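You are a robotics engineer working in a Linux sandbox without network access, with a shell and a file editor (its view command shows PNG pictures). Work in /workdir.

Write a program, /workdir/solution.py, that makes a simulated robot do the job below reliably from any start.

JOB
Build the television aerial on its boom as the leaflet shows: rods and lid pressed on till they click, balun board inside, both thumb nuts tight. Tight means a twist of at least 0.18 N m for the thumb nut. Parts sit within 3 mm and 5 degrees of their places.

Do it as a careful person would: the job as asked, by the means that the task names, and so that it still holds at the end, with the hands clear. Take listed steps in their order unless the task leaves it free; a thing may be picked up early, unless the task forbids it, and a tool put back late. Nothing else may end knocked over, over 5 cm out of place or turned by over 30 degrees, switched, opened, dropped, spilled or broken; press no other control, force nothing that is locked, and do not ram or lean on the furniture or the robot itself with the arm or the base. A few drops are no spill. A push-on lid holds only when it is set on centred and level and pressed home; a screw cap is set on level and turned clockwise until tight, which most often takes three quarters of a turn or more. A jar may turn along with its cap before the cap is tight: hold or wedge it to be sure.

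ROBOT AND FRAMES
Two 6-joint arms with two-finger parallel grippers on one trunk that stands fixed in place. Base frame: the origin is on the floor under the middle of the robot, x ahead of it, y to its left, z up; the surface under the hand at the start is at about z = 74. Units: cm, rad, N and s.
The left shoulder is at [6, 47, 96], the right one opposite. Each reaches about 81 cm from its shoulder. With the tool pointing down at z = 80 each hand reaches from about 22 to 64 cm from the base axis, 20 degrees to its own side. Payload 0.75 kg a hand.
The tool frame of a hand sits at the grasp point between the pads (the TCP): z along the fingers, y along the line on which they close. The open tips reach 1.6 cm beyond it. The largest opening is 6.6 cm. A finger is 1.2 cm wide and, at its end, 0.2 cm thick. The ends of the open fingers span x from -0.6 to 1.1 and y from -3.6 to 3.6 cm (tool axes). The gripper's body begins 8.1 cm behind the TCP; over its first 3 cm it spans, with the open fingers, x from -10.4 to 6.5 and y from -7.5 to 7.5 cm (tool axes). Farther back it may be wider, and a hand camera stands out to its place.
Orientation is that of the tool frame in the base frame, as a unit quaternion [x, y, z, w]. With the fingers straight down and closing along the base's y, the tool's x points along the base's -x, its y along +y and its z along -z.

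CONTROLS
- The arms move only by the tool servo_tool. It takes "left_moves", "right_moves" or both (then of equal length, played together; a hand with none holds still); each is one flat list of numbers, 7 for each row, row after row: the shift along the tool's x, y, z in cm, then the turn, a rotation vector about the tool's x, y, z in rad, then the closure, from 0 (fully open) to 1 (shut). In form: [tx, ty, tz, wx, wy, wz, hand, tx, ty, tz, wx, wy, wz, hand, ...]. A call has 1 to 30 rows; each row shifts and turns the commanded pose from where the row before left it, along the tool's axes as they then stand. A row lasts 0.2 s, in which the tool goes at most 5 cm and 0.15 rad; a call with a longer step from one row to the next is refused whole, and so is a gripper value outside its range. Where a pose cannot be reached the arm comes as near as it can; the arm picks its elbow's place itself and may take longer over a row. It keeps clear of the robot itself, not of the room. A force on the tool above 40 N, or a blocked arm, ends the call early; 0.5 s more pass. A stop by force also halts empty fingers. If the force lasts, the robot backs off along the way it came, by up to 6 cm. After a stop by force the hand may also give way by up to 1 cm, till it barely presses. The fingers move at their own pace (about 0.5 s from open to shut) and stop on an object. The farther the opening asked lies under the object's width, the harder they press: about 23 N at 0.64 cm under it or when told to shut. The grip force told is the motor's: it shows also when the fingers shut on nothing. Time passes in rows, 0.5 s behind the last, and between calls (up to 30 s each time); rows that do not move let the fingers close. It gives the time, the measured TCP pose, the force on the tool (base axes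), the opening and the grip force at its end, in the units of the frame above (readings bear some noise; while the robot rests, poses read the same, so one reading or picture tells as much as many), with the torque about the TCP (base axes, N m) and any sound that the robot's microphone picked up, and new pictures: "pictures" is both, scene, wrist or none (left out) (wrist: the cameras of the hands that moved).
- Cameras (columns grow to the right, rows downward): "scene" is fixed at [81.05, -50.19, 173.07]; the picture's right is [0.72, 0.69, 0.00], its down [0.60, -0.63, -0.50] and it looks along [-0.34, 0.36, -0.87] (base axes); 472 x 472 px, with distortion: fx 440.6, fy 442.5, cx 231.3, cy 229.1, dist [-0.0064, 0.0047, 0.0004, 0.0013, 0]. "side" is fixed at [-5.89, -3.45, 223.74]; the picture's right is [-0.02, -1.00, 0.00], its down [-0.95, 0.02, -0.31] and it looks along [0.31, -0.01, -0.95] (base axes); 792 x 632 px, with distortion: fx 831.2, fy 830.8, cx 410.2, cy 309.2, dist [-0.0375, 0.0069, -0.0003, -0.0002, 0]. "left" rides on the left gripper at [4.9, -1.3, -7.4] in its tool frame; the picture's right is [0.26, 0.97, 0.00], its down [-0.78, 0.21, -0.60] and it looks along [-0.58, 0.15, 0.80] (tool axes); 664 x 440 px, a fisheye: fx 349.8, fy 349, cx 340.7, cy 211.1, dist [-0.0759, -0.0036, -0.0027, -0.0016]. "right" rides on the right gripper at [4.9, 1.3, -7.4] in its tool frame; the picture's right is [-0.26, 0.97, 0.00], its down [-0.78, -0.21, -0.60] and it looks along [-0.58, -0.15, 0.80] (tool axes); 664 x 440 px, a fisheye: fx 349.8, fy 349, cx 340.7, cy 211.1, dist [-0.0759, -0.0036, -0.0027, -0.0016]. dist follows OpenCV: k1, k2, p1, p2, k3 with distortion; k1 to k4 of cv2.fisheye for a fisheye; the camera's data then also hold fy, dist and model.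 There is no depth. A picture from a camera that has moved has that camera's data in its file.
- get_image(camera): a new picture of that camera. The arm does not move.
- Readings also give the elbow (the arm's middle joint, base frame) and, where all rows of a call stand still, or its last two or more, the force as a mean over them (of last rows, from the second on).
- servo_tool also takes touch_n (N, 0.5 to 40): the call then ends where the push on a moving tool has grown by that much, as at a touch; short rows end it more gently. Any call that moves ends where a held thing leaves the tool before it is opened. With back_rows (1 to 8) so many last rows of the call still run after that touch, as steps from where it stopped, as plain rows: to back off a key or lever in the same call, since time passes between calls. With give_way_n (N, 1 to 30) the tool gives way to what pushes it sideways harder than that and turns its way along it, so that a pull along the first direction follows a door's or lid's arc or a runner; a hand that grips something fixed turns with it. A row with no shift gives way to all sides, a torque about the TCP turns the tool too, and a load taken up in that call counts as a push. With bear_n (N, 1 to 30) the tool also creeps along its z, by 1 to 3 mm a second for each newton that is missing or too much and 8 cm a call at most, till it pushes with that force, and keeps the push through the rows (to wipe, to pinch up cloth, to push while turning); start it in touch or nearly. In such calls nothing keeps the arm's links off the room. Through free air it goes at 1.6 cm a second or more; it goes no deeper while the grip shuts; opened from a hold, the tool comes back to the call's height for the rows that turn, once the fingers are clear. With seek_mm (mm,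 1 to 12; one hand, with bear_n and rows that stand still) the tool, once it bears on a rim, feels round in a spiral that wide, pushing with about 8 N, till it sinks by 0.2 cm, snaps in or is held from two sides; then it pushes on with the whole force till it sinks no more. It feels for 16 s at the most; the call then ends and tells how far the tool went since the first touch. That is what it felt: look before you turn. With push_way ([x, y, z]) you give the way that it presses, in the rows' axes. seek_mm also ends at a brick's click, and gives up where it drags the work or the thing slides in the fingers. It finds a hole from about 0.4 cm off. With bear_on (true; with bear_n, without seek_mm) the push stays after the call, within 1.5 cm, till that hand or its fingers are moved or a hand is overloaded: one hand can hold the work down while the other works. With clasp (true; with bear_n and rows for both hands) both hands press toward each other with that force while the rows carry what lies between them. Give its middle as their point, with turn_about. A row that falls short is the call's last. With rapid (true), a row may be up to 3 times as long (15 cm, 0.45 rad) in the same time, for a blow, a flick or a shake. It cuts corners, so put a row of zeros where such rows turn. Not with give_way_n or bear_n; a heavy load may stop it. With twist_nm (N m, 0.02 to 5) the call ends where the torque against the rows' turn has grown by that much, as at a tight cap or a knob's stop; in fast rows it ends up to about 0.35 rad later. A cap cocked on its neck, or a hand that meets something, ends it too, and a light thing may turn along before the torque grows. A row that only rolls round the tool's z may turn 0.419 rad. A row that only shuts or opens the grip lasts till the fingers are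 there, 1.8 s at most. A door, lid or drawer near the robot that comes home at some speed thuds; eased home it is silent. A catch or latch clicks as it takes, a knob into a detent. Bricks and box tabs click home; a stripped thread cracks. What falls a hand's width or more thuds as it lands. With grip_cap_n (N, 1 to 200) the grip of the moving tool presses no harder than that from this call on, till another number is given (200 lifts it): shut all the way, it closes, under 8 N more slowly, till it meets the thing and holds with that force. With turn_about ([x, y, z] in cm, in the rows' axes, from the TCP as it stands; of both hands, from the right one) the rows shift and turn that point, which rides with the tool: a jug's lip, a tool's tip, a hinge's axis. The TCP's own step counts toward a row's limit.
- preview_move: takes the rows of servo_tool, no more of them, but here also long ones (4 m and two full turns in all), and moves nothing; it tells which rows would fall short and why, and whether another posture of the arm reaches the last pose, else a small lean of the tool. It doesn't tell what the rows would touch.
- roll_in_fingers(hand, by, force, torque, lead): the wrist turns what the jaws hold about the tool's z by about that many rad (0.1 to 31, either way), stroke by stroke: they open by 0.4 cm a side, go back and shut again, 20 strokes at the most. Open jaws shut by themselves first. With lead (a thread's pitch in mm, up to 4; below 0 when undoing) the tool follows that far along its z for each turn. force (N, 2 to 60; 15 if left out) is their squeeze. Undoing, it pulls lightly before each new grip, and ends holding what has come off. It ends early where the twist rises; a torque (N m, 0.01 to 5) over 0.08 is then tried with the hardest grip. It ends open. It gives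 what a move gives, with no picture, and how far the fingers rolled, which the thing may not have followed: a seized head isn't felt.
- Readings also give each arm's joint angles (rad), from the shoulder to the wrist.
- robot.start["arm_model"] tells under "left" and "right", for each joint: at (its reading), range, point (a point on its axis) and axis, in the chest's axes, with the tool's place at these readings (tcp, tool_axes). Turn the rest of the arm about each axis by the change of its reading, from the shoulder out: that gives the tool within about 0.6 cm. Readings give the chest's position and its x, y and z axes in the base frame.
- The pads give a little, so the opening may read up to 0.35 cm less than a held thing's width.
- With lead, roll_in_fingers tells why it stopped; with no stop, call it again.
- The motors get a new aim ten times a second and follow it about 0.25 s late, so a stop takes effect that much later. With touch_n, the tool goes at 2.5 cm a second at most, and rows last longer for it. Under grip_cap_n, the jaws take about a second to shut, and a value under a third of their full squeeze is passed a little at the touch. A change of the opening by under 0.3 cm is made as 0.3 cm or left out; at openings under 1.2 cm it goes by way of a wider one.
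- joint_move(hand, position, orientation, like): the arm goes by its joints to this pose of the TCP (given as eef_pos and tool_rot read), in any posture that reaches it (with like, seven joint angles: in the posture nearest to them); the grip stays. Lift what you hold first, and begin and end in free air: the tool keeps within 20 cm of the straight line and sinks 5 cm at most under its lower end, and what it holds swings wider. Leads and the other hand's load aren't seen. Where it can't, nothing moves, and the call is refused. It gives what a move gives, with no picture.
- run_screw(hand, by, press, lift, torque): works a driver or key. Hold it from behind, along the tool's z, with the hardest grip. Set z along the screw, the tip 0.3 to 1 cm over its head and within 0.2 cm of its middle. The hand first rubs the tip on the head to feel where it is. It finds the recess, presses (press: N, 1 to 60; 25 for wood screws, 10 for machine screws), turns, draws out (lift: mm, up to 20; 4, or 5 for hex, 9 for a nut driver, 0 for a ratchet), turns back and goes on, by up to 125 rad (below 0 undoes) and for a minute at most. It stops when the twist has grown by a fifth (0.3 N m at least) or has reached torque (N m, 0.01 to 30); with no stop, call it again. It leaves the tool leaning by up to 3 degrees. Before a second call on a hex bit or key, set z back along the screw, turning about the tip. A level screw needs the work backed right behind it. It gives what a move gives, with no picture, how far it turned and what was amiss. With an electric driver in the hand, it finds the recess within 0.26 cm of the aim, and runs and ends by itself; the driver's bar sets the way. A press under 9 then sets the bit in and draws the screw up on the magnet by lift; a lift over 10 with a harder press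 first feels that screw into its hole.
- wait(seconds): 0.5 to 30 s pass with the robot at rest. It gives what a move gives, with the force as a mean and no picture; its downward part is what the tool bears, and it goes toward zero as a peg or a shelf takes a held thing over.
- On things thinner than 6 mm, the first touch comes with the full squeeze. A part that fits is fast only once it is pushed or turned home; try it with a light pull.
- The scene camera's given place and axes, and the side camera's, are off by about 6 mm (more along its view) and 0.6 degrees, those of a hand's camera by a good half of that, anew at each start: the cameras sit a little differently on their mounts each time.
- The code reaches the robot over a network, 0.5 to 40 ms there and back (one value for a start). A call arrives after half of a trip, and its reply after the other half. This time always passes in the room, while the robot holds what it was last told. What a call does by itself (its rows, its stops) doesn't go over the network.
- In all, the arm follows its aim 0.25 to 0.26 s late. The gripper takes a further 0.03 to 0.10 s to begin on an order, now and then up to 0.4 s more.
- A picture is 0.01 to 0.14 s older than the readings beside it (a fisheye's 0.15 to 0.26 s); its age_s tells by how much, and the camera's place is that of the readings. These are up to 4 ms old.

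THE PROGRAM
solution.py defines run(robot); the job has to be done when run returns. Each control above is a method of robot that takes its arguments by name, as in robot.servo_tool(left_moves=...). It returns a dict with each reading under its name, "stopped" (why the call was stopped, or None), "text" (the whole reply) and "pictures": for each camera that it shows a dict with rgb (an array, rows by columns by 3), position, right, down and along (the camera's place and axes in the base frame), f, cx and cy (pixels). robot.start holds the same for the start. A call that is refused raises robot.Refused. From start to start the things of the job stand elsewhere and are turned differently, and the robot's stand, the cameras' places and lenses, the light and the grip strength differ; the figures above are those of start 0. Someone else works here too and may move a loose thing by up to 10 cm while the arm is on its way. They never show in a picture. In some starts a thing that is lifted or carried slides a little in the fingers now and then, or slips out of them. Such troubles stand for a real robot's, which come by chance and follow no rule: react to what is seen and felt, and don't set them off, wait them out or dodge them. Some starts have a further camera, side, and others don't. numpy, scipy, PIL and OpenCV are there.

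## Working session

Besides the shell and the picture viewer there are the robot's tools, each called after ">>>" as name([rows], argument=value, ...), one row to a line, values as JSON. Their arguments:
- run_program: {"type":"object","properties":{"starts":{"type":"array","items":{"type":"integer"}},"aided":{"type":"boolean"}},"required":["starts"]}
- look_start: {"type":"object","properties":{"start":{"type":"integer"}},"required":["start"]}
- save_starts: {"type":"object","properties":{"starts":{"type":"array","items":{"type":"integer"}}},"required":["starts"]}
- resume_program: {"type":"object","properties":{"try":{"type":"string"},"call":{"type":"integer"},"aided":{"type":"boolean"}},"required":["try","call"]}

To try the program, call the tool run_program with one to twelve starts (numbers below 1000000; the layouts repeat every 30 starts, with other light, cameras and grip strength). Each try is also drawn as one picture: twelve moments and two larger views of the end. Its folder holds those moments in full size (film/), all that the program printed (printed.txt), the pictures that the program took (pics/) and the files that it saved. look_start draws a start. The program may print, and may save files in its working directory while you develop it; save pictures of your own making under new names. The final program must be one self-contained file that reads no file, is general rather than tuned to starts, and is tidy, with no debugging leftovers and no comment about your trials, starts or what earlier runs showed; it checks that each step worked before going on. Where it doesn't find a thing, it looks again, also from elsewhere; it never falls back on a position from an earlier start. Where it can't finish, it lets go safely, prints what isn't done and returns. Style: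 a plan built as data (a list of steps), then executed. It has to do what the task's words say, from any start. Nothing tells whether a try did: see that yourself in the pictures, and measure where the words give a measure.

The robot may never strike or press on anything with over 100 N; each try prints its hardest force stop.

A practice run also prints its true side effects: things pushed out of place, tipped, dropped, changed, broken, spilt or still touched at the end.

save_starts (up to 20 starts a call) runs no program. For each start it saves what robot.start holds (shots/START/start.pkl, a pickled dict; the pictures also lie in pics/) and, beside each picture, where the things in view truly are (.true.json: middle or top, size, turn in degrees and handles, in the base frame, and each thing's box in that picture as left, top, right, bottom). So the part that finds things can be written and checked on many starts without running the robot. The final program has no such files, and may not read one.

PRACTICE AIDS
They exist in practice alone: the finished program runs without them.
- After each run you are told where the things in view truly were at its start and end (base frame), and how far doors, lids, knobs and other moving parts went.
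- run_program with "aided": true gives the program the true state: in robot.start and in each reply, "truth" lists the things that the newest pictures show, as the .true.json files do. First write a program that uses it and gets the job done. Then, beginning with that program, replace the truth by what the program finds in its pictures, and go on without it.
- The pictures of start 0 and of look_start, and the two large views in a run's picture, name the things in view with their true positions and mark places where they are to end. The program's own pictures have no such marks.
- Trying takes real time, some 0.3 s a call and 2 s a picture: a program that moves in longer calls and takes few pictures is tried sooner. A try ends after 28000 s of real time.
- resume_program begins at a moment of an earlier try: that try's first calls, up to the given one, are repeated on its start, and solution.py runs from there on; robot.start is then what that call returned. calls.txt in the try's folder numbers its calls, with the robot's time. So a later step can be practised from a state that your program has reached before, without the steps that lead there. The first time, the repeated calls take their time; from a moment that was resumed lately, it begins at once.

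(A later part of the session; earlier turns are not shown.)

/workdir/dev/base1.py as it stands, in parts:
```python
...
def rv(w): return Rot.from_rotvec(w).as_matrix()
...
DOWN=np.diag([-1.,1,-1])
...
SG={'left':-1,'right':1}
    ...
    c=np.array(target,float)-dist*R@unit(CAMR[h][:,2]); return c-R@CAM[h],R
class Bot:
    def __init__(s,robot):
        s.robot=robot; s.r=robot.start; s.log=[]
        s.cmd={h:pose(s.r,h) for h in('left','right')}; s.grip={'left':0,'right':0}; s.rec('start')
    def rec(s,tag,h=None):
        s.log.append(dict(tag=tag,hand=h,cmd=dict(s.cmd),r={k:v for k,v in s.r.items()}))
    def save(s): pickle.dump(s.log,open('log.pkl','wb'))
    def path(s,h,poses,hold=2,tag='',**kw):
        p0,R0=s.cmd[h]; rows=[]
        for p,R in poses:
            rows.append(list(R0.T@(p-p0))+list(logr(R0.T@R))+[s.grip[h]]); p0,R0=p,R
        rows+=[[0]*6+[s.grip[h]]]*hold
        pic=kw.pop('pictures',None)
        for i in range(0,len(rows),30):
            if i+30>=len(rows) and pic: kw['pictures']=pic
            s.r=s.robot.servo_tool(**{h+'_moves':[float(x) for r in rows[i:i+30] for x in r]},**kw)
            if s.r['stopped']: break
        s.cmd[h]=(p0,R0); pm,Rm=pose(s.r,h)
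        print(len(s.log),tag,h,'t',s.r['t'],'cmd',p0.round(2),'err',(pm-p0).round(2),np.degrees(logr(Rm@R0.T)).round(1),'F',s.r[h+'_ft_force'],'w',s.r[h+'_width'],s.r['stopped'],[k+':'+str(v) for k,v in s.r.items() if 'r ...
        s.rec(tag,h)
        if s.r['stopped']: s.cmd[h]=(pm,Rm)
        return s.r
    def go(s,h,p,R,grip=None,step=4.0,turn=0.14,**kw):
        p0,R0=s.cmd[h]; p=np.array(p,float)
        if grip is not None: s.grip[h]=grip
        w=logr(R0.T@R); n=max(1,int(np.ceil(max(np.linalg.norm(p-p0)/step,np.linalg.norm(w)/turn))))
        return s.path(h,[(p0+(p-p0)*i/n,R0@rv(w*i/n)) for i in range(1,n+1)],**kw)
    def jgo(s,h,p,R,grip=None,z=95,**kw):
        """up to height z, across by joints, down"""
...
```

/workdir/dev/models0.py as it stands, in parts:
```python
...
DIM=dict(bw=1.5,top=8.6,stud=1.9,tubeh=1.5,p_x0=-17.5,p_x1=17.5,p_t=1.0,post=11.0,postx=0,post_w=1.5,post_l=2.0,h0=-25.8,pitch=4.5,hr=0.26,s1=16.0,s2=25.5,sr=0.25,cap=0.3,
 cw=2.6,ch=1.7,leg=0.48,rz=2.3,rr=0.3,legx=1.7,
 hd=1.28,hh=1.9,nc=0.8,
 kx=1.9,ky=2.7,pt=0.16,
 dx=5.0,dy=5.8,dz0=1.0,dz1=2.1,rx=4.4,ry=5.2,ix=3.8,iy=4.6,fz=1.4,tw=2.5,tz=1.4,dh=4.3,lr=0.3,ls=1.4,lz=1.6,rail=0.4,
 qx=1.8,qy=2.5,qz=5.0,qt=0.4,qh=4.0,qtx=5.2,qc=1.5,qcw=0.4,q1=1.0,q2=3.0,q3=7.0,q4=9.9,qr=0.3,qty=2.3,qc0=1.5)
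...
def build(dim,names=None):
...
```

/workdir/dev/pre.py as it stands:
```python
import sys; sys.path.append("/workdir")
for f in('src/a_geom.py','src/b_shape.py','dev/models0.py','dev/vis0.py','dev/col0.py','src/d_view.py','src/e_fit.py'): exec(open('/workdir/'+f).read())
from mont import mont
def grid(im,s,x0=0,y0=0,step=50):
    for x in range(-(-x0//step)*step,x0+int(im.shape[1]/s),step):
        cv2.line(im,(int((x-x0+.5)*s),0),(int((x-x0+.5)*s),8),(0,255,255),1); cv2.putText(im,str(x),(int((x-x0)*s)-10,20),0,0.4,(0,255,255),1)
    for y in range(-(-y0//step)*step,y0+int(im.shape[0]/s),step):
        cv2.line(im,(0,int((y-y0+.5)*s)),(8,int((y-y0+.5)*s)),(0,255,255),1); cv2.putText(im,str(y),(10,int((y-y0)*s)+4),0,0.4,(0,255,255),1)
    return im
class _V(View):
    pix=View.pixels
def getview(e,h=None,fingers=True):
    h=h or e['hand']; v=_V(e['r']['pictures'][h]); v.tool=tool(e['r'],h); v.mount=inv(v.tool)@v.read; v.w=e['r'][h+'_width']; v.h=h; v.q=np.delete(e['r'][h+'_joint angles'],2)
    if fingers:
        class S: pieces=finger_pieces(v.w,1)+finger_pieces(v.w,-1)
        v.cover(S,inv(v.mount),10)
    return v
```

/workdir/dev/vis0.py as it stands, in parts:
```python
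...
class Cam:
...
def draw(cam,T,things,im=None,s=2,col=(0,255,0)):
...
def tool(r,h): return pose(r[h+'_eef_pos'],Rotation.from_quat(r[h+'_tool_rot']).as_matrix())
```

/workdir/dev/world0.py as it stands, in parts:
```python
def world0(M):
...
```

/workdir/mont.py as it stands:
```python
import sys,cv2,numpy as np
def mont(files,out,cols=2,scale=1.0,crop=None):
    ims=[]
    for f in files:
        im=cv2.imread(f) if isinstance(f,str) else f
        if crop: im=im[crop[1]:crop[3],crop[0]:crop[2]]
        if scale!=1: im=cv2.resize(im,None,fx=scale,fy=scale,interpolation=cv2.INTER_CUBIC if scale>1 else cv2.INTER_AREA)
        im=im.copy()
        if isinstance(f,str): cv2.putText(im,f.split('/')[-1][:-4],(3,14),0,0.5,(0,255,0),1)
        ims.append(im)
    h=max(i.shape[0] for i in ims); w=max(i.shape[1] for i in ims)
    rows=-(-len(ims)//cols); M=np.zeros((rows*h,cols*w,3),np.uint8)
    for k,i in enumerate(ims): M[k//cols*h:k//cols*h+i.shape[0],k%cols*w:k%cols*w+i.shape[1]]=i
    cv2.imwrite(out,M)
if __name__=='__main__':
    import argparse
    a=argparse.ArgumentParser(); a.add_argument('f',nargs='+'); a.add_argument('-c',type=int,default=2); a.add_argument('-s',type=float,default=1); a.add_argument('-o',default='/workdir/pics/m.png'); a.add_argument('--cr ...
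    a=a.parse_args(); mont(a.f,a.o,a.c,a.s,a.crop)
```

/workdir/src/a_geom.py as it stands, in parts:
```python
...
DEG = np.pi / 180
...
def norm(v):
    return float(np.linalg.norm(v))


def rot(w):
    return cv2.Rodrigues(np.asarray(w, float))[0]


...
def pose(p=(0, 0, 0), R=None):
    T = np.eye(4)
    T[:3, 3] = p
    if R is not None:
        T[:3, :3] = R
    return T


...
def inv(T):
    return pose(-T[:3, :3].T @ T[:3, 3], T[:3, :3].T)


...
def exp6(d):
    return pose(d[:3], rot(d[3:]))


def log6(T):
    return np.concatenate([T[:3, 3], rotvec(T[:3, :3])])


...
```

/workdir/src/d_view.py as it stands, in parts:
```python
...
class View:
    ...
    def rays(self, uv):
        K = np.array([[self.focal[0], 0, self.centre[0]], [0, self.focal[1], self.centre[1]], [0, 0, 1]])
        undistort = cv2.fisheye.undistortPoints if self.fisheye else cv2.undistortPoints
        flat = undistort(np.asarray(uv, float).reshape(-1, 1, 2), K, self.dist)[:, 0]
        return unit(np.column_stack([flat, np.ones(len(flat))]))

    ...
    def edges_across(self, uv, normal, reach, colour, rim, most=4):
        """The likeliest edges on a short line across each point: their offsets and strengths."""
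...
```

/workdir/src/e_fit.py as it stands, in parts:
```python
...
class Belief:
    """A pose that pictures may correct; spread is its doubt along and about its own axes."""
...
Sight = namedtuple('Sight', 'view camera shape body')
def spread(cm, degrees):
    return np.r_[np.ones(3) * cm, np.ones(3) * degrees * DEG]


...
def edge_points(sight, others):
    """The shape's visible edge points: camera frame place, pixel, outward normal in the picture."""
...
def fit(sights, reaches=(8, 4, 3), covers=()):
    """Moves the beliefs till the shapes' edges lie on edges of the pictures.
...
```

View /workdir/pics/m.png

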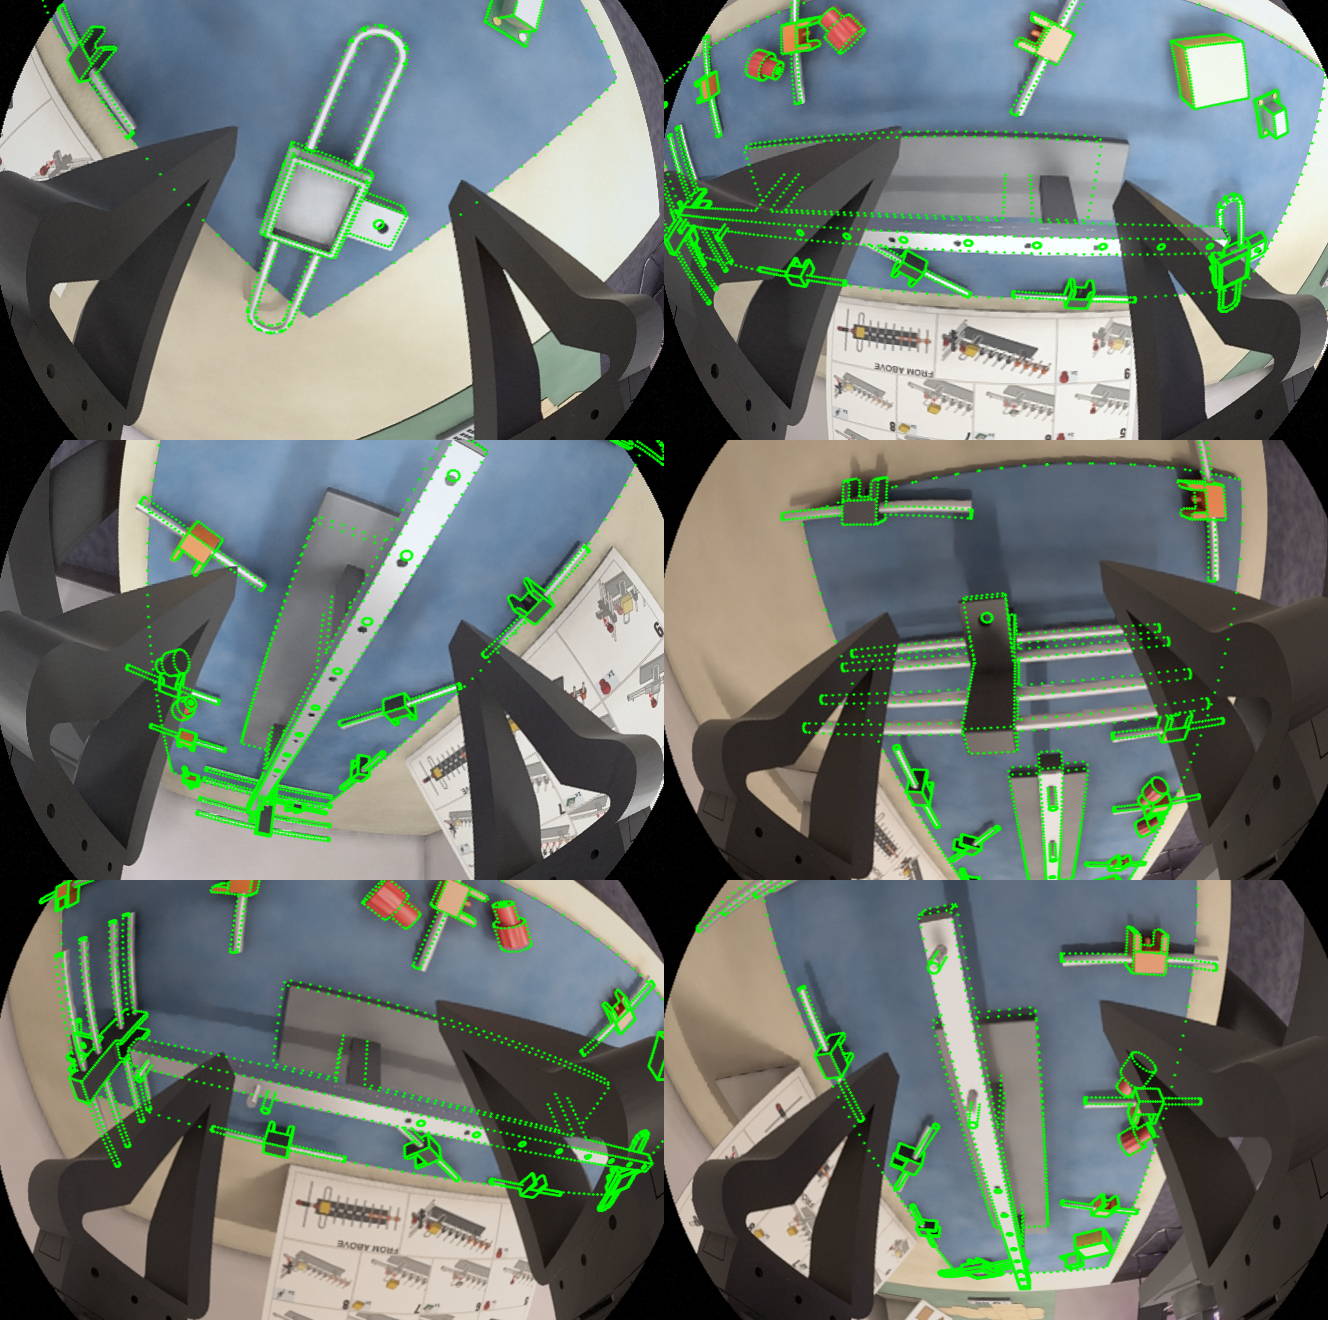

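```bash
cd /workdir; cat > /tmp/t.py <<'E'
exec(open('/workdir/dev/pre.py').read()); exec(open('/workdir/dev/world0.py').read())
L=pickle.load(open('/workdir/runs/005_start0/log.pkl','rb')); C=pickle.load(open('/workdir/dev/cams0.pkl','rb'))
B=inv(pose((46,-2.5,74.8),rot(-90*DEG*Z)))
def bp(i,pts,z,o=(0,0)):
    v=getview(L[i],fingers=False); T=B@C[i]; r=v.rays(np.array(pts)-o)@T[:3,:3].T; print(i,(T[:3,3]+r*((z-T[2,3])/r[:,2])[:,None]).round(2).tolist())
bp(30,[(452,483),(402,560),(363,629),(333,681),(313,714)],8.5,(0,440)); bp(30,[(329,489)],1.0,(0,440))
bp(29,[(1099,247),(1030,245),(958,243),(892,240)],8.5,(664,0)); bp(29,[(1128,146),(1041,178),(1070,177)],1.0,(664,0))
bp(54,[(408,1121),(467,1133),(585,1156),(259,1086)],8.5,(0,880)); bp(54,[(289,987),(354,1040),(378,1042)],1,(0,880))
bp(55,[(972,1090),(940,947)],8.5,(664,880))
E
python3 /tmp/t.py
```

```text
30 [[-25.43, 0.17, 8.5], [-20.91, -0.01, 8.5], [-16.09, 0.09, 8.5], [-11.09, 0.16, 8.5], [-6.68, 0.18, 8.5]]
30 [[-20.16, -3.9, 1.0]]
29 [[-16.62, 0.19, 8.5], [-11.89, 0.13, 8.5], [-7.11, 0.18, 8.5], [-2.4, 0.22, 8.5]]
29 [[-19.83, -3.82, 1.0], [-12.95, -0.33, 1.0], [-15.35, -0.55, 1.0]]
54 [[6.56, 0.18, 8.5], [1.88, 0.16, 8.5], [-12.0, 0.13, 8.5], [16.92, -0.02, 8.5]]
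54 [[16.98, -3.85, 1.0], [11.0, -0.33, 1.0], [9.05, -0.69, 1.0]]
55 [[16.87, 0.05, 8.5], [25.79, 0.06, 8.5]]
```

```bash
cd /workdir; cat > dev/dims.py <<'E'
exec(open('/workdir/dev/pre.py').read()); exec(open('/workdir/dev/world0.py').read())
import os
L=pickle.load(open('/workdir/runs/005_start0/log.pkl','rb')); C=pickle.load(open('/workdir/dev/cams0.pkl','rb'))
DIM.update(h0=-25.6,pitch=4.6,s1=16.9,s2=25.6,p_x0=-20,p_x1=17,postx=-2,post=12,top=8.7,dh=4.5)
if os.path.exists('/workdir/dev/dim.pkl'): DIM.update(pickle.load(open('/workdir/dev/dim.pkl','rb')))
V={i:getview(L[i]) for i in range(1,56) if i not in(3,22,31,53)}
G=dict(boom=('bw top tubeh p_x0 p_x1 p_t post postx post_w post_l h0 pitch hr s1 s2 sr cap',[24,25,26,27,28,29,30,40,41,42,43,44,45,54,55,32,48]),
 short=('cw ch leg rz rr legx',[1,2,4,5,37,38,39,32,33,34]),nut=('hd hh nc',[32,33,34,35,36]),balun=('kx ky pt',[9,10,11,12,13,14]),
 dipole=('dx dy dz0 dz1 rx ry ix iy fz tw tz dh lr ls lz rail',[15,16,17,18,19,20,21]),reflector=('qx qy qz qt qh qc qcw q1 q2 q3 q4 qr qty qc0',[46,47,48,49,50,51,54]))
M=build(DIM); W=world0(M); bodies=[Belief(P,None if k in('boom','board') else [0.04,0.04,0.04,0.003,0.003,0.004]) for k,P in W]
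for it in range(int(sys.argv[1])):
    W=world0(M)
    for b,(k,P) in zip(bodies,W): b.prior=P; b.T=P
    cams={i:Belief(C[i],spread(1,3)) for i in V}
    fit([Sight(V[i],cams[i],M[k],b) for i in V for (k,_),b in zip(W,bodies) if np.linalg.norm(b.T[:3,3]-C[i][:3,3])<45],(5,3))
    for i in V: C[i]=cams[i].T
    for k,(names,idx) in G.items():
        def cost(dim,sig):
            try: sh=build(dim,[k])[k]
            except Exception: return -1e9
            t=0
            for i in idx:
                for (kk,_),b in zip(W,bodies):
                    if kk!=k or np.linalg.norm(b.T[:3,3]-C[i][:3,3])>(60 if k=='boom' else 30): continue
                    s=Sight(V[i],cams[i],sh,b); index,rim,p,uv,n,_,w=edge_points(s,[])
                    if len(p)==0: continue
                    o,st=V[i].edges_across(uv,n,4,sh.edge_colour[index],rim); t+=(w*((st**0.5*np.exp(-0.5*(o/sig)**2)).max(1)-0.25)).sum()
            return t
        for nm in names.split():
            sc=(0.1 if it==0 else 0.03)*(0.15 if nm=='pitch' else 1); ds=np.arange(-3,4)*sc
            c=[cost({**DIM,nm:DIM[nm]+x},1.2) for x in ds]; DIM[nm]=round(DIM[nm]+ds[np.argmax(c)],3)
        print(it,k,{n:float(DIM[n]) for n in names.split()},flush=True)
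    M=build(DIM)
pickle.dump(DIM,open('/workdir/dev/dim.pkl','wb')); pickle.dump(C,open('/workdir/dev/cams0.pkl','wb'))
E
export OMP_NUM_THREADS=1 OPENBLAS_NUM_THREADS=1; time python3 dev/dims.py 4 | tail -12
cat > /tmp/t.py <<'E'
exec(open('/workdir/dev/pre.py').read()); exec(open('/workdir/dev/world0.py').read())
L=pickle.load(open('/workdir/runs/005_start0/log.pkl','rb')); C=pickle.load(open('/workdir/dev/cams0.pkl','rb')); DIM=pickle.load(open('/workdir/dev/dim.pkl','rb'))
M=build(DIM); W=world0(M); ims=[]
for i in map(int,sys.argv[1:]):
    v=getview(L[i]); ims.append(draw(v,C[i],[(M[k],P) for k,P in W],s=2.5)[170:770,560:1160])
mont(ims,'/workdir/pics/m.png',2)
E
python3 /tmp/t.py 19 17 48 50
```

```text
2 boom {'bw': 1.56, 'top': 8.73, 'tubeh': 1.47, 'p_x0': -19.97, 'p_x1': 17.0, 'p_t': 0.93, 'post': 11.87, 'postx': -2.0, 'post_w': 1.43, 'post_l': 2.03, 'h0': -25.54, 'pitch': 4.606, 'hr': 0.26, 's1': 17.0, 's2': 25.7, 'sr': 0.25, 'cap': 0.36}
2 short {'cw': 2.57, 'ch': 1.7, 'leg': 0.51, 'rz': 2.27, 'rr': 0.2, 'legx': 1.76}
2 nut {'hd': 1.28, 'hh': 1.8, 'nc': 0.9}
2 balun {'kx': 1.97, 'ky': 2.57, 'pt': 0.19}
2 dipole {'dx': 5.0, 'dy': 5.87, 'dz0': 1.24, 'dz1': 2.07, 'rx': 4.33, 'ry': 5.13, 'ix': 3.74, 'iy': 4.57, 'fz': 1.2, 'tw': 2.63, 'tz': 1.76, 'dh': 4.57, 'lr': 0.27, 'ls': 1.43, 'lz': 1.67, 'rail': 0.5}
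2 reflector {'qx': 1.73, 'qy': 2.53, 'qz': 5.28, 'qt': 0.59, 'qh': 4.22, 'qc': 1.24, 'qcw': 0.43, 'q1': 0.91, 'q2': 3.04, 'q3': 7.04, 'q4': 9.74, 'qr': 0.3, 'qty': 2.52, 'qc0': 1.8}
3 boom {'bw': 1.56, 'top': 8.73, 'tubeh': 1.47, 'p_x0': -19.94, 'p_x1': 16.97, 'p_t': 0.93, 'post': 11.87, 'postx': -2.0, 'post_w': 1.43, 'post_l': 2.03, 'h0': -25.54, 'pitch': 4.606, 'hr': 0.26, 's1': 17.0, 's2': 25.7, 'sr': 0.25, 'cap': 0.33}
3 short {'cw': 2.57, 'ch': 1.7, 'leg': 0.51, 'rz': 2.27, 'rr': 0.2, 'legx': 1.76}
3 nut {'hd': 1.28, 'hh': 1.8, 'nc': 0.9}
3 balun {'kx': 1.97, 'ky': 2.57, 'pt': 0.19}
3 dipole {'dx': 5.0, 'dy': 5.87, 'dz0': 1.24, 'dz1': 2.07, 'rx': 4.33, 'ry': 5.13, 'ix': 3.74, 'iy': 4.57, 'fz': 1.2, 'tw': 2.63, 'tz': 1.76, 'dh': 4.57, 'lr': 0.27, 'ls': 1.43, 'lz': 1.67, 'rail': 0.5}
3 reflector {'qx': 1.7, 'qy': 2.5, 'qz': 5.34, 'qt': 0.59, 'qh': 4.25, 'qc': 1.24, 'qcw': 0.4, 'q1': 0.88, 'q2': 2.98, 'q3': 7.01, 'q4': 9.71, 'qr': 0.3, 'qty': 2.52, 'qc0': 1.8}
real	2m58.542s
user	2m55.624s
sys	0m2.920s
```

View /workdir/pics/m.png

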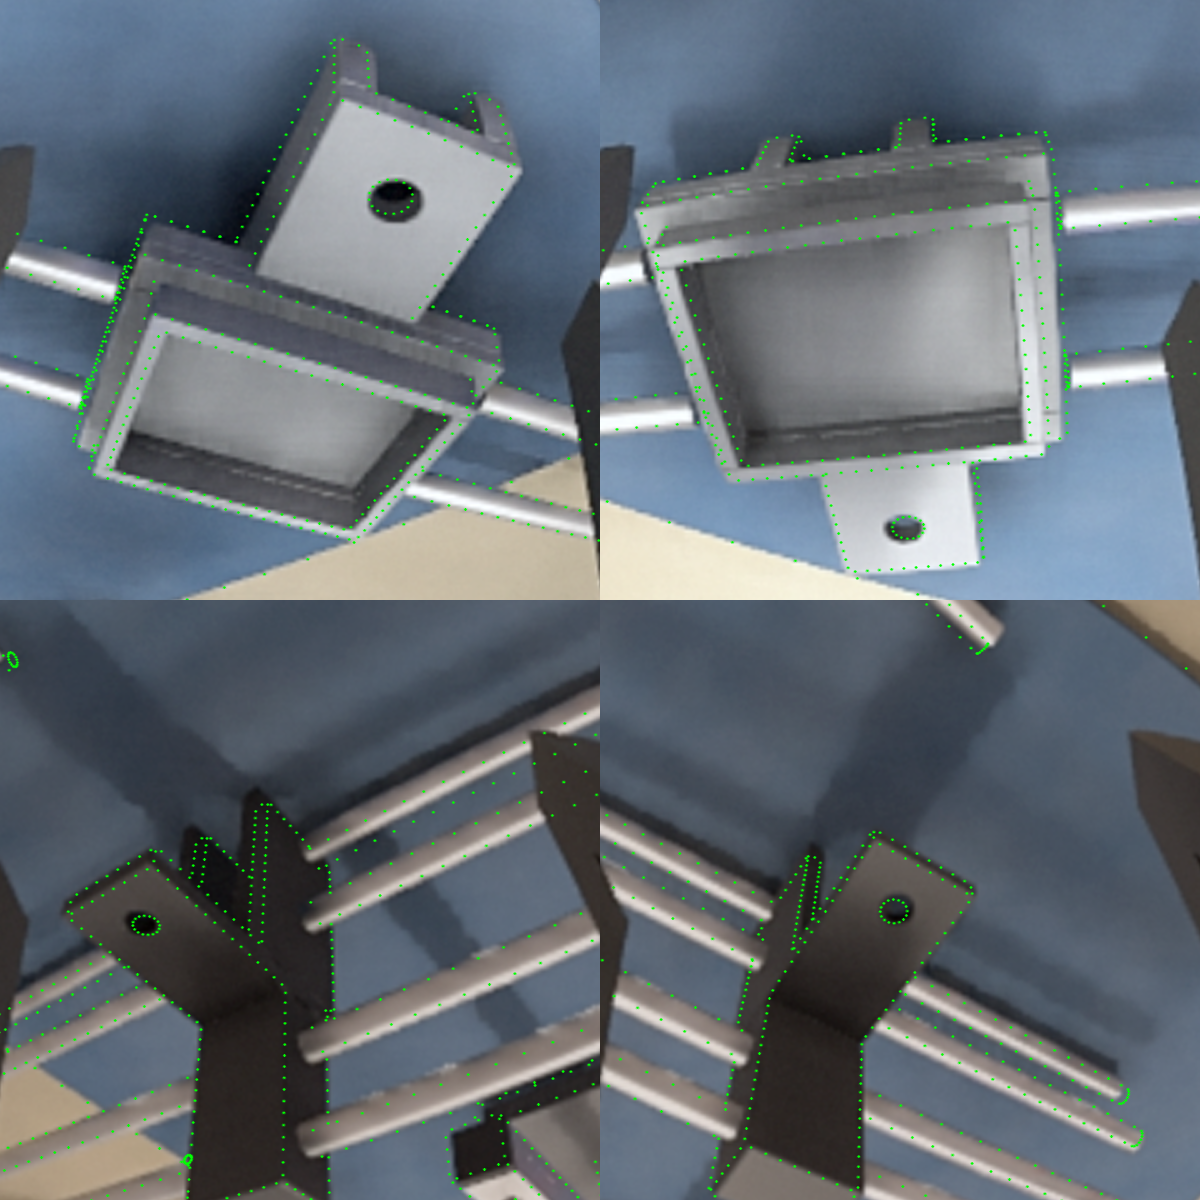

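```bash
cd /workdir; cat > dev/kin0.py <<'E'
SH={'left':np.array([6,47,96.]),'right':np.array([6,-47,96.])}; SG={'left':-1,'right':1}
def chain(h,q):
    s=SG[h]; A=rot(s*q[0]*Z); U=A@rot(q[1]*Y); e=SH[h]+U@[6,0,30]; F=U@rot(q[2]*Y); w=e+F[:,2]*30
    G=F@rot(s*q[3]*Z); H=G@rot(q[4]*Y); R=H@rot(s*q[5]*Z); p=w+19.97*R[:,2]
    ax=np.array([s*Z,A[:,1],A[:,1],s*F[:,2],G[:,1],s*R[:,2]]); pt=np.array([SH[h],SH[h],e,w,w,w])
    return pose(p,R),ax,pt
def jac(h,q):
    T,ax,pt=chain(h,q); return np.vstack([np.cross(ax,T[:3,3]-pt).T,ax.T])
def grav(h,q):
    T,ax,pt=chain(h,q); ms=[(0.8,0.3*pt[1]+0.7*pt[2],1),(0.75,0.45*pt[2]+0.55*pt[3],2),(0.75,pt[3]+9*T[:3,2],5)]
    return np.array([sum(m*9.81*np.cross(c-pt[j],-Z)@ax[j]/100 for m,c,k in ms if j<=k) for j in range(6)])
E
cat > /tmp/t.py <<'E'
exec(open('/workdir/dev/pre.py').read()); exec(open('/workdir/dev/kin0.py').read())
from scipy.optimize import least_squares
L=pickle.load(open('/workdir/runs/005_start0/log.pkl','rb')); C=pickle.load(open('/workdir/dev/cams0.pkl','rb'))
for h in SH:
    idx=[i for i in range(1,56) if i not in(3,4,22,31,53) and L[i]['hand']==h]
    Q=[np.delete(L[i]['r'][h+'_joint angles'],2) for i in idx]; Gv=[grav(h,q) for q in Q]
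    mount=inv(tool(L[idx[0]]['r'],h))@Cam(L[idx[0]]['r']['pictures'][h]).T; mount[:3,3]=[4.83,1.3*SG[h],-7.43]
    print(h,'fk vs read',np.array([log6(inv(chain(h,q)[0])@tool(L[i]['r'],h)) for i,q in zip(idx,Q)]).std(0)/spread(1,1))
    for name,sg in dict(joint=(0.2,1e-6,1e-6,1e-6),grav=(0.2,0.03,1e-6,1e-6),base=(0.2,0.03,1,1e-6),scale=(0.2,0.03,1,0.05)).items():
        def res(x,full=True):
            r=[]
            for i,q,g in zip(idx,Q,Gv):
                T=pose(SH[h])@exp6(x[18:24])@pose(-SH[h])@chain(h,q+x[:6]+x[12:18]*g+x[24:30]*q)[0]@mount@exp6(x[6:12]); r.append(log6(mount@inv(T)@C[i]@inv(mount))/spread(0.1,0.3))
            return np.r_[np.ravel(r),x/np.r_[[sg[0]]*6,spread(0.3,0.4),[sg[1]]*6,spread(0.5,0.5)*sg[2],[sg[3]]*6]] if full else np.array(r)*[.1,.1,.1,.3,.3,.3]
        x=least_squares(res,np.zeros(30),loss='soft_l1',x_scale='jac').x
        print(name,'rms',res(x,False).std(0),'\n  dq',x[:6]/DEG,'mount',x[6:12]/spread(1,1),'\n  c',x[12:18]/DEG,'base',x[18:24]/spread(1,1),'sc',x[24:])
        if name=='grav': print(res(x,False).round(2))
E
python3 /tmp/t.py
```

```text
left fk vs read [0.034 0.046 0.029 0.069 0.057 0.053]
joint rms [0.218 0.25  0.086 0.179 0.197 0.119] 
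  dq [ 0.597 -1.363  1.717 -0.261 -2.765  6.417] mount [-0.205 -0.591  0.476  0.095 -0.021  0.009] 
  c [ 0.  0.  0.  0. -0. -0.] base [-0.  0. -0. -0.  0. -0.] sc [ 0.  0. -0. -0.  0. -0.]
grav rms [0.209 0.232 0.074 0.215 0.216 0.111] 
  dq [ 0.562 -1.986  1.937 -0.198 -2.628  6.393] mount [-0.215 -0.662  0.571  0.116 -0.027  0.006] 
  c [ 0.     0.066 -0.076  1.441 -0.262  0.   ] base [-0. -0. -0.  0.  0. -0.] sc [ 0.  0. -0.  0. -0. -0.]
[[-0.07 -0.33  0.07  0.1  -0.06 -0.06]
 [-0.45  0.    0.07 -0.06  0.   -0.06]
 [-0.31 -0.3   0.19  0.03 -0.12 -0.05]
 [ 0.07 -0.35  0.09 -0.32  0.06 -0.02]
 [-0.37 -0.02  0.    0.07  0.17  0.03]
 [ 0.09  0.01  0.1  -0.02  0.22 -0.19]
 [ 0.04 -0.11  0.01 -0.17  0.12 -0.09]
 [-0.05 -0.   -0.03  0.17  0.46 -0.09]
 [ 0.09  0.13  0.03 -0.39 -0.29  0.24]
 [-0.21  0.05 -0.01  0.31  0.14  0.06]
 [-0.12  0.06  0.    0.07 -0.09  0.01]
 [ 0.02  0.01 -0.   -0.08 -0.19  0.  ]
 [ 0.07  0.44 -0.05  0.3  -0.09  0.18]
 [ 0.35 -0.1  -0.   -0.09  0.4   0.15]
 [-0.38  0.27 -0.01  0.12  0.09  0.04]
 [-0.15  0.54  0.06  0.38  0.06  0.24]
 [ 0.4   0.21 -0.08 -0.08  0.27 -0.02]
 [ 0.08 -0.43 -0.06  0.15  0.37 -0.2 ]
 [-0.06  0.38 -0.05  0.16 -0.06 -0.02]
 [ 0.42 -0.31  0.09 -0.35 -0.23  0.06]
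 [ 0.1  -0.    0.02 -0.18 -0.12  0.01]
 [-0.03 -0.03 -0.05 -0.16  0.06 -0.12]
 [ 0.02  0.15  0.04  0.49 -0.03  0.13]
 [ 0.07 -0.02  0.01 -0.1  -0.27 -0.07]
 [-0.    0.   -0.08 -0.1  -0.47 -0.01]
 [ 0.06 -0.19 -0.09  0.1  -0.16 -0.06]
 [-0.04 -0.   -0.19 -0.22 -0.07 -0.04]]
base rms [0.039 0.035 0.049 0.144 0.128 0.095] 
  dq [-0.068 -0.307 -0.032 -0.281 -2.009  5.828] mount [-0.148 -0.277  0.146  0.099 -0.011  0.01 ] 
  c [-0.    -0.006 -0.12  -0.502 -0.465  0.   ] base [-1.    -0.1   -0.336  0.187  0.246  0.   ] sc [-0.  0.  0.  0. -0. -0.]
scale rms [0.037 0.037 0.038 0.145 0.12  0.085] 
  dq [-0.051  0.426 -1.598 -0.26  -2.03   5.785] mount [-0.146 -0.284  0.158  0.097 -0.016  0.006] 
  c [ 0.    -0.167  0.236 -0.453 -0.966 -0.   ] base [-1.037 -0.096 -0.233  0.218  0.256  0.   ] sc [-0.001  0.016  0.006  0.    -0.001 -0.   ]
right fk vs read [0.038 0.041 0.035 0.063 0.062 0.081]
joint rms [0.138 0.126 0.14  0.488 0.333 0.196] 
  dq [ 2.827  0.198 -0.422 -6.987  0.022 -2.233] mount [ 0.32  -0.279 -0.082 -0.398  0.07   0.006] 
  c [-0. -0. -0.  0.  0. -0.] base [-0.  0. -0. -0. -0.  0.] sc [-0. -0.  0. -0. -0. -0.]
grav rms [0.142 0.127 0.131 0.468 0.328 0.174] 
  dq [ 2.841  0.206 -0.04  -6.941  0.191 -2.233] mount [ 0.322 -0.331 -0.015 -0.409  0.072  0.007] 
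  c [ 0.    -0.009 -0.166  1.926  0.207  0.   ] base [-0.  0. -0. -0. -0.  0.] sc [-0.  0.  0. -0.  0. -0.]
[[-0.19 -0.    0.16  0.05  0.06  0.11]
 [-0.09 -0.11  0.07 -0.31  0.41  0.01]
 [ 0.11  0.02  0.13  0.19 -0.08 -0.01]
 [ 0.02 -0.09  0.09 -0.46 -0.03  0.02]
 [-0.28 -0.12  0.12 -0.47  0.62  0.13]
 [-0.03  0.07  0.12  0.12 -0.31  0.03]
 [-0.19  0.02 -0.03  0.25  0.3   0.01]
 [-0.   -0.07  0.06 -0.05 -0.14  0.04]
 [ 0.08 -0.06 -0.02 -0.03 -0.3  -0.08]
 [-0.05 -0.01 -0.08 -0.12  0.2  -0.08]
 [-0.07  0.04 -0.08 -0.59  0.05 -0.04]
 [ 0.06 -0.02 -0.08 -0.36  0.08 -0.3 ]
 [-0.01 -0.1   0.16  0.08 -0.06 -0.07]
 [-0.01 -0.07  0.01 -0.02  0.14  0.16]
 [ 0.31  0.08  0.02  0.18 -0.59 -0.02]
 [-0.08  0.19 -0.16 -0.1   0.26  0.09]
 [ 0.28  0.09 -0.36  0.09 -0.12 -0.48]
 [ 0.08 -0.1  -0.03  0.21 -1.04  0.09]
 [ 0.01  0.45 -0.17  1.55  0.01  0.51]
 [ 0.08  0.09 -0.01 -0.29 -0.09 -0.09]
 [ 0.29 -0.07 -0.16  1.18 -0.11  0.04]
 [-0.    0.2   0.22  0.07 -0.13 -0.13]
 [-0.07  0.04 -0.08  0.13  0.11  0.02]]
base rms [0.073 0.068 0.062 0.407 0.268 0.195] 
  dq [ 2.014  0.787 -0.35  -6.516 -0.111 -3.24 ] mount [ 0.26  -0.088 -0.332 -0.399  0.163  0.071] 
  c [ 0.    -0.056 -0.085  0.445 -0.2   -0.   ] base [-0.422  0.438 -0.221 -0.456 -0.292  0.004] sc [-0.  0. -0. -0. -0. -0.]
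scale rms [0.071 0.07  0.062 0.401 0.27  0.186] 
  dq [ 2.026  1.228 -0.521 -6.515 -0.049 -3.214] mount [ 0.26  -0.104 -0.312 -0.405  0.161  0.07 ] 
  c [-0.    -0.151  0.011 -0.389 -0.419  0.   ] base [-0.399  0.443 -0.167 -0.428 -0.31   0.004] sc [ 0.     0.008 -0.    -0.012 -0.002 -0.   ]
```

```bash
cd /workdir
cat > /tmp/t.py <<'E'
exec(open('/workdir/dev/base1.py').read()); ik0=ik
exec(open('/workdir/dev/pre.py').read()); exec(open('/workdir/dev/kin0.py').read())
L=pickle.load(open('/workdir/runs/005_start0/log.pkl','rb'))
A=[];Tq=[]
for i in range(1,56):
    e=L[i]; h=e['hand']; p,R=e['cmd'][h]; qc=ik0(h,p,R); qm=ik0(h,*(lambda T:(T[:3,3],T[:3,:3]))(tool(e['r'],h))); qr=np.delete(e['r'][h+'_joint angles'],2)
    qu=ik0(h,p+[0,0,1],R); J=jac(h,qr); F=np.array(e['r'].get(h+'_mean force',e['r'][h+'_ft_force'])); tau=J[:3].T@F/100+J[3:].T@e['r'][h+'_wrist_torque']
    A.append(qr-qc);Tq.append(tau)
    if i%3==0: print(i,h[0],((qr-qc)*1000).round(0),np.sign(((qc-qu)*100).round()),tau.round(2),grav(h,qr).round(1))
A=np.array(A);Tq=np.array(Tq)
print([ (round(np.polyfit(A[:,j],Tq[:,j],1)[0],1),round(np.corrcoef(A[:,j],Tq[:,j])[0,1],2)) for j in range(6)])
E
python3 /tmp/t.py
```

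```text
3 l [ -4. -12.  -7.   5.  10.  -7.] [ 0.  1.  0.  0. -1.  0.] [ 0.02 -0.58 -0.48 -0.08 -0.1  -0.09] [ 0.   7.6  2.9 -0.   0.  -0. ]
6 l [ 2. -8. -8.  7.  2. -5.] [ 0.  1.  1.  0. -1.  0.] [-0.08 -0.52 -0.41 -0.1  -0.04 -0.05] [ 0.   5.3  2.3 -0.   0.   0. ]
9 l [  3.   4. -17.  24.  -0.  -8.] [ 0.  1.  0.  0. -1.  0.] [ 0.07 -0.45 -0.44  0.03 -0.1   0.01] [ 0.   4.9  2.1 -0.   0.   0. ]
12 l [ 9. -6. -1. 18.  3. -2.] [ 0.  1.  0.  0. -1. -1.] [ 0.15 -0.4  -0.09  0.19  0.16  0.05] [ 0.   5.9  2.2 -0.1 -0.2  0. ]
15 l [ -6.  -5.  -2.  19.   2. -10.] [ 0.  1.  1.  0. -1.  0.] [-0.14 -0.61 -0.48 -0.04 -0.07  0.  ] [ 0.   7.3  2.9 -0.   0.  -0. ]
18 l [ 5.  5. -2. 12.  3.  8.] [ 0.  1.  1.  0. -1. -1.] [ 0.17  0.14  0.75 -0.02  0.68  0.06] [ 0.   8.6  3.  -0.2 -0.2  0. ]
21 l [ -7.  -1. -11.   9.   8.   8.] [ 0.  1.  1.  0. -1.  0.] [-0.2  -0.71 -0.52 -0.07 -0.06  0.01] [ 0.   7.9  3.2 -0.1 -0.1  0. ]
24 l [ -2.   0. -13.   7.   4.   5.] [ 0.  1.  1.  0. -1.  0.] [-0.16 -0.52 -0.31 -0.05  0.01  0.05] [ 0.   7.   3.1 -0.   0.   0. ]
27 l [ -4.   4. -29.  13.  18.  -4.] [ 0.  1.  1.  0. -1.  0.] [ 0.03 -0.61 -0.51 -0.01 -0.11 -0.03] [0.  8.  3.3 0.  0.1 0. ]
30 l [  3.  19. -12.  10.   8.   5.] [ 0.  1.  1.  0. -1. -1.] [ 0.05  0.03 -1.26  0.12 -0.85  0.02] [ 0.   6.6  3.2 -0.1  0.  -0. ]
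33 r [ 4. -9. -8. -0.  3. 10.] [ 0.  1.  0.  0. -1.  0.] [ 0.04 -0.73 -0.64  0.1  -0.14  0.08] [0.  6.3 2.5 0.  0.  0. ]
36 r [-4. -4. -9.  3.  6. -5.] [ 0.  1.  0.  0. -1.  0.] [-0.15 -0.32  0.17 -0.04  0.33  0.01] [ 0.   7.7  2.7  0.  -0.3  0. ]
39 r [ -4. -13.  -3.  10.  -1. -11.] [ 0.  1.  0.  0. -1.  0.] [-0.1  -0.52 -0.51 -0.14 -0.1  -0.07] [ 0.   5.8  2.4 -0.   0.  -0. ]
42 r [  2.   7. -28.   8.  13.   4.] [ 0.  1.  1.  0. -1. -1.] [ 0.12 -0.58 -0.47  0.12 -0.05  0.04] [ 0.   8.1  3.1 -0.1 -0.2  0. ]
45 r [  5. -11.  -3.   2.   8.   3.] [ 0.  1.  1.  0. -1. -1.] [ 0.06 -0.67 -0.42  0.05 -0.03 -0.02] [ 0.   7.3  3.2 -0.1  0.1 -0. ]
48 r [ 6. -8.  7. 19. -6. -3.] [ 0.  1.  1.  1. -1. -1.] [-0.09 -0.56 -0.57  0.   -0.12 -0.02] [ 0.   5.   2.8 -0.1  0.1  0. ]
51 r [ -1.  -3. -10.  11.   2.  -5.] [ 0.  1.  1.  0. -1.  0.] [-0.13 -0.61 -0.49 -0.1  -0.02 -0.01] [ 0.   6.8  3.   0.  -0.2  0. ]
54 r [ -3.  13. -14.   3.   5.  -1.] [ 0.  1.  1.  0. -1.  0.] [-0.08 -0.18 -1.2  -0.04 -0.73  0.02] [ 0.   6.2  3.2 -0.  -0.   0. ]
[(np.float64(19.0), np.float64(0.71)), (np.float64(13.2), np.float64(0.39)), (np.float64(6.8), np.float64(0.15)), (np.float64(2.0), np.float64(0.2)), (np.float64(2.9), np.float64(0.06)), (np.float64(2.7), np.float64(0.48))]
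```

```bash
cd /workdir; sed -i 's/^        print(len(s.log)/        if s.verbose: print(len(s.log)/; s/^class Bot:/class Bot:\n    verbose=False/' dev/base1.py; cat > dev/exp1.py <<'E'
def run(robot):
    b=Bot(robot); h='left'; P=np.array([40,20,92.])
    b.jgo(h,P,DOWN,tag='a')
    for k in range(4): b.go(h,P,DOWN,tag='creep',hold=5)
    for ax in np.eye(3):
        for s in list(range(1,8))+list(range(6,-8,-1)):
            b.go(h,P+ax*0.2*s,DOWN,tag='step',hold=0)
    rng=np.random.default_rng(0)
    for t in range(6):
        p=P+rng.normal(size=3)*[4,4,1]; R=rv(rng.normal(size=3)*0.25)@DOWN
        b.go(h,p,R,tag='t0',hold=1); b.log[-1]['target']=(p,R)
        for k in range(5):
            pm,Rm=pose(b.r,h); pc,Rc=b.cmd[h]
            b.go(h,pc+p-pm,R@Rm.T@Rc,tag='t%d'%(k+1),hold=1); b.log[-1]['target']=(p,R)
    b.jgo(h,[40,39,78.5],DOWN,grip=1,tag='pre',pictures='wrist')
    for z in (77.5,77,76.5,76,75,74,73,72,71,73,75,77,78.5):
        b.go(h,[40,39,z],DOWN,tag='press',hold=3,pictures='wrist' if z in(77.5,74,71) else None)
    b.r=robot.servo_tool(left_moves=[0,0,1,0,0,0,1]*4,touch_n=3); b.rec('touch',h); print(b.r['text'])
    b.r=robot.servo_tool(left_moves=[0,0,0,0,0,0,1]*3); b.rec('after',h)
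    b.r=robot.servo_tool(left_moves=[0,0,0,0,0,0,1]*25,bear_n=20,pictures='wrist'); b.rec('bear',h); print(b.r['text'])
    b.r=robot.servo_tool(left_moves=[0,0,0,0,0,0,1]*3); b.rec('after',h)
    b.r=robot.servo_tool(left_moves=[0,0,-1,0,0,0,1]*2); b.rec('after',h)
    b.r=robot.servo_tool(left_moves=[0,0,-1,0,0,0,1]*2); b.rec('after',h)
    b.save()
E
cat dev/base1.py dev/exp1.py > solution.py
```

```text
(no output)
```

>>> run_program(starts=[0])

```text
start 0: the program ran to its end; ended at 123 s after 124 calls; force stops 7, the hardest at 61 N; side effects: none; picture: runs/006_start0/film.png
truly, at the start (base frame, cm): dipole middle [55.0, 36.2, 76.2], turned 119.0 degrees; balun board middle [37.0, 32.7, 75.9], turned 122.0 degrees; reflector grid middle [49.0, -37.3, 80.2], turned -90.0 degrees; short director rod middle [34.0, 10.0, 75.7], turned 65.0 degrees; short director rod middle [31.9, -9.2, 75.7], turned -96.0 degrees; short director rod middle [33.6, -24.9, 75.7], turned 88.0 degrees; short director rod middle [33.7, -45.4, 75.7], turned -176.0 degrees; long director rod middle [60.9, 16.0, 75.7], turned -5.0 degrees; long director rod middle [57.7, -2.8, 75.7], turned 143.0 degrees; long director rod middle [59.7, -18.5, 76.3], turned 0.0 degrees; long director rod middle [56.7, -47.1, 75.7], turned 77.0 degrees; dipole lid middle [34.2, 23.5, 76.1], turned 21.0 degrees; thumb nut middle [32.1, -5.1, 76.1], turned -141.0 degrees; thumb nut middle [33.8, -13.5, 76.1], turned 64.0 degrees; aerial boom middle [46.0, -2.5, 80.0], turned -90.0 degrees; blue job board middle [46.0, -2.5, 74.4], turned -90.0 degrees
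truly, at the end (base frame, cm): dipole middle [55.0, 36.2, 76.2], turned 119.0 degrees; balun board middle [37.0, 32.7, 75.9], turned 122.0 degrees; reflector grid middle [49.0, -37.3, 80.2], turned -90.0 degrees; short director rod middle [34.0, 10.0, 75.7], turned 65.0 degrees; short director rod middle [31.9, -9.2, 75.7], turned -96.0 degrees; short director rod middle [33.6, -24.9, 75.7], turned 88.0 degrees; short director rod middle [33.7, -45.4, 75.7], turned -176.0 degrees; long director rod middle [60.9, 16.0, 75.7], turned -5.0 degrees; long director rod middle [57.8, -2.8, 75.7], turned 141.0 degrees; long director rod middle [59.7, -18.5, 76.3], turned 0.0 degrees; long director rod middle [56.7, -47.1, 75.7], turned 22.0 degrees; dipole lid middle [34.2, 23.5, 76.1], turned 21.0 degrees; thumb nut middle [31.8, -4.8, 76.1], turned 129.0 degrees; thumb nut middle [33.5, -13.3, 76.1], turned 154.0 degrees; grey remote control middle [60.0, 73.4, 74.9], turned -86.0 degrees; aerial boom middle [46.0, -2.5, 80.0], turned -90.0 degrees
t: 113.6
left_eef_pos: [40.29, 38.85, 76.42]
left_tool_rot: [0.002, 1.0, -0.002, 0.006]
left_ft_force: [1.3, -0.2, 1.8]
left_wrist_torque: [0.01, -0.05, -0.02]
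left_width: 0.0
left_grip_force: 0.0
left_joint angles: [0.234, 0.422, 0.0, 2.107, 0.002, 0.6, 0.227]
left_elbow: [23.2, 42.91, 120.92]
right_eef_pos: [29.34, -19.69, 110.92]
right_tool_rot: [-0.002, 1.0, -0.008, -0.007]
right_ft_force: [-0.7, 0.4, -0.3]
right_wrist_torque: [-0.02, -0.01, -0.01]
right_width: 6.6
right_grip_force: 0.1
right_joint angles: [0.864, 0.026, 0.0, 1.374, 0.0, 1.761, 0.859]
right_elbow: [10.39, -41.89, 125.8]
left joints allow a turn about the tool's z of: [3.316, -2.793]
chest position: [-0.02, -0.02, 95.98]
chest axes: [[1.0, 0.0, 0.0], [0.0, 1.0, 0.0001], [0.0, -0.0001, 1.0]]
stops so far: 7, the hardest at 61 N
stopped in row 4 (left hand): the force on the tool changed by as much as was asked; the commanded pose now lies on the row's line, as far along as the tool got
t: 120.3
left_eef_pos: [40.32, 38.86, 76.4]
left_tool_rot: [0.003, 1.0, -0.003, 0.01]
left_ft_force: [-6.9, 0.6, 20.6]
left_mean force: [-6.32, 0.9, 20.65]
left_wrist_torque: [0.03, 0.32, -0.01]
left_width: 0.0
left_grip_force: 0.0
left_joint angles: [0.234, 0.421, 0.0, 2.11, 0.002, 0.592, 0.227]
left_elbow: [23.21, 42.91, 121.0]
right_eef_pos: [29.34, -19.69, 110.92]
right_tool_rot: [-0.002, 1.0, -0.008, -0.007]
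right_ft_force: [0.3, 0.3, -0.5]
right_mean force: [0.05, -0.04, -0.1]
right_wrist_torque: [0.0, -0.02, 0.0]
right_width: 6.6
right_grip_force: 0.1
right_joint angles: [0.864, 0.026, 0.0, 1.374, 0.0, 1.761, 0.859]
right_elbow: [10.39, -41.89, 125.8]
left joints allow a turn about the tool's z of: [3.316, -2.793]
chest position: [-0.06, -0.03, 95.98]
chest axes: [[1.0, 0.0, 0.0005], [0.0, 1.0, 0.0003], [-0.0005, -0.0003, 1.0]]
stops so far: 7, the hardest at 61 N
```

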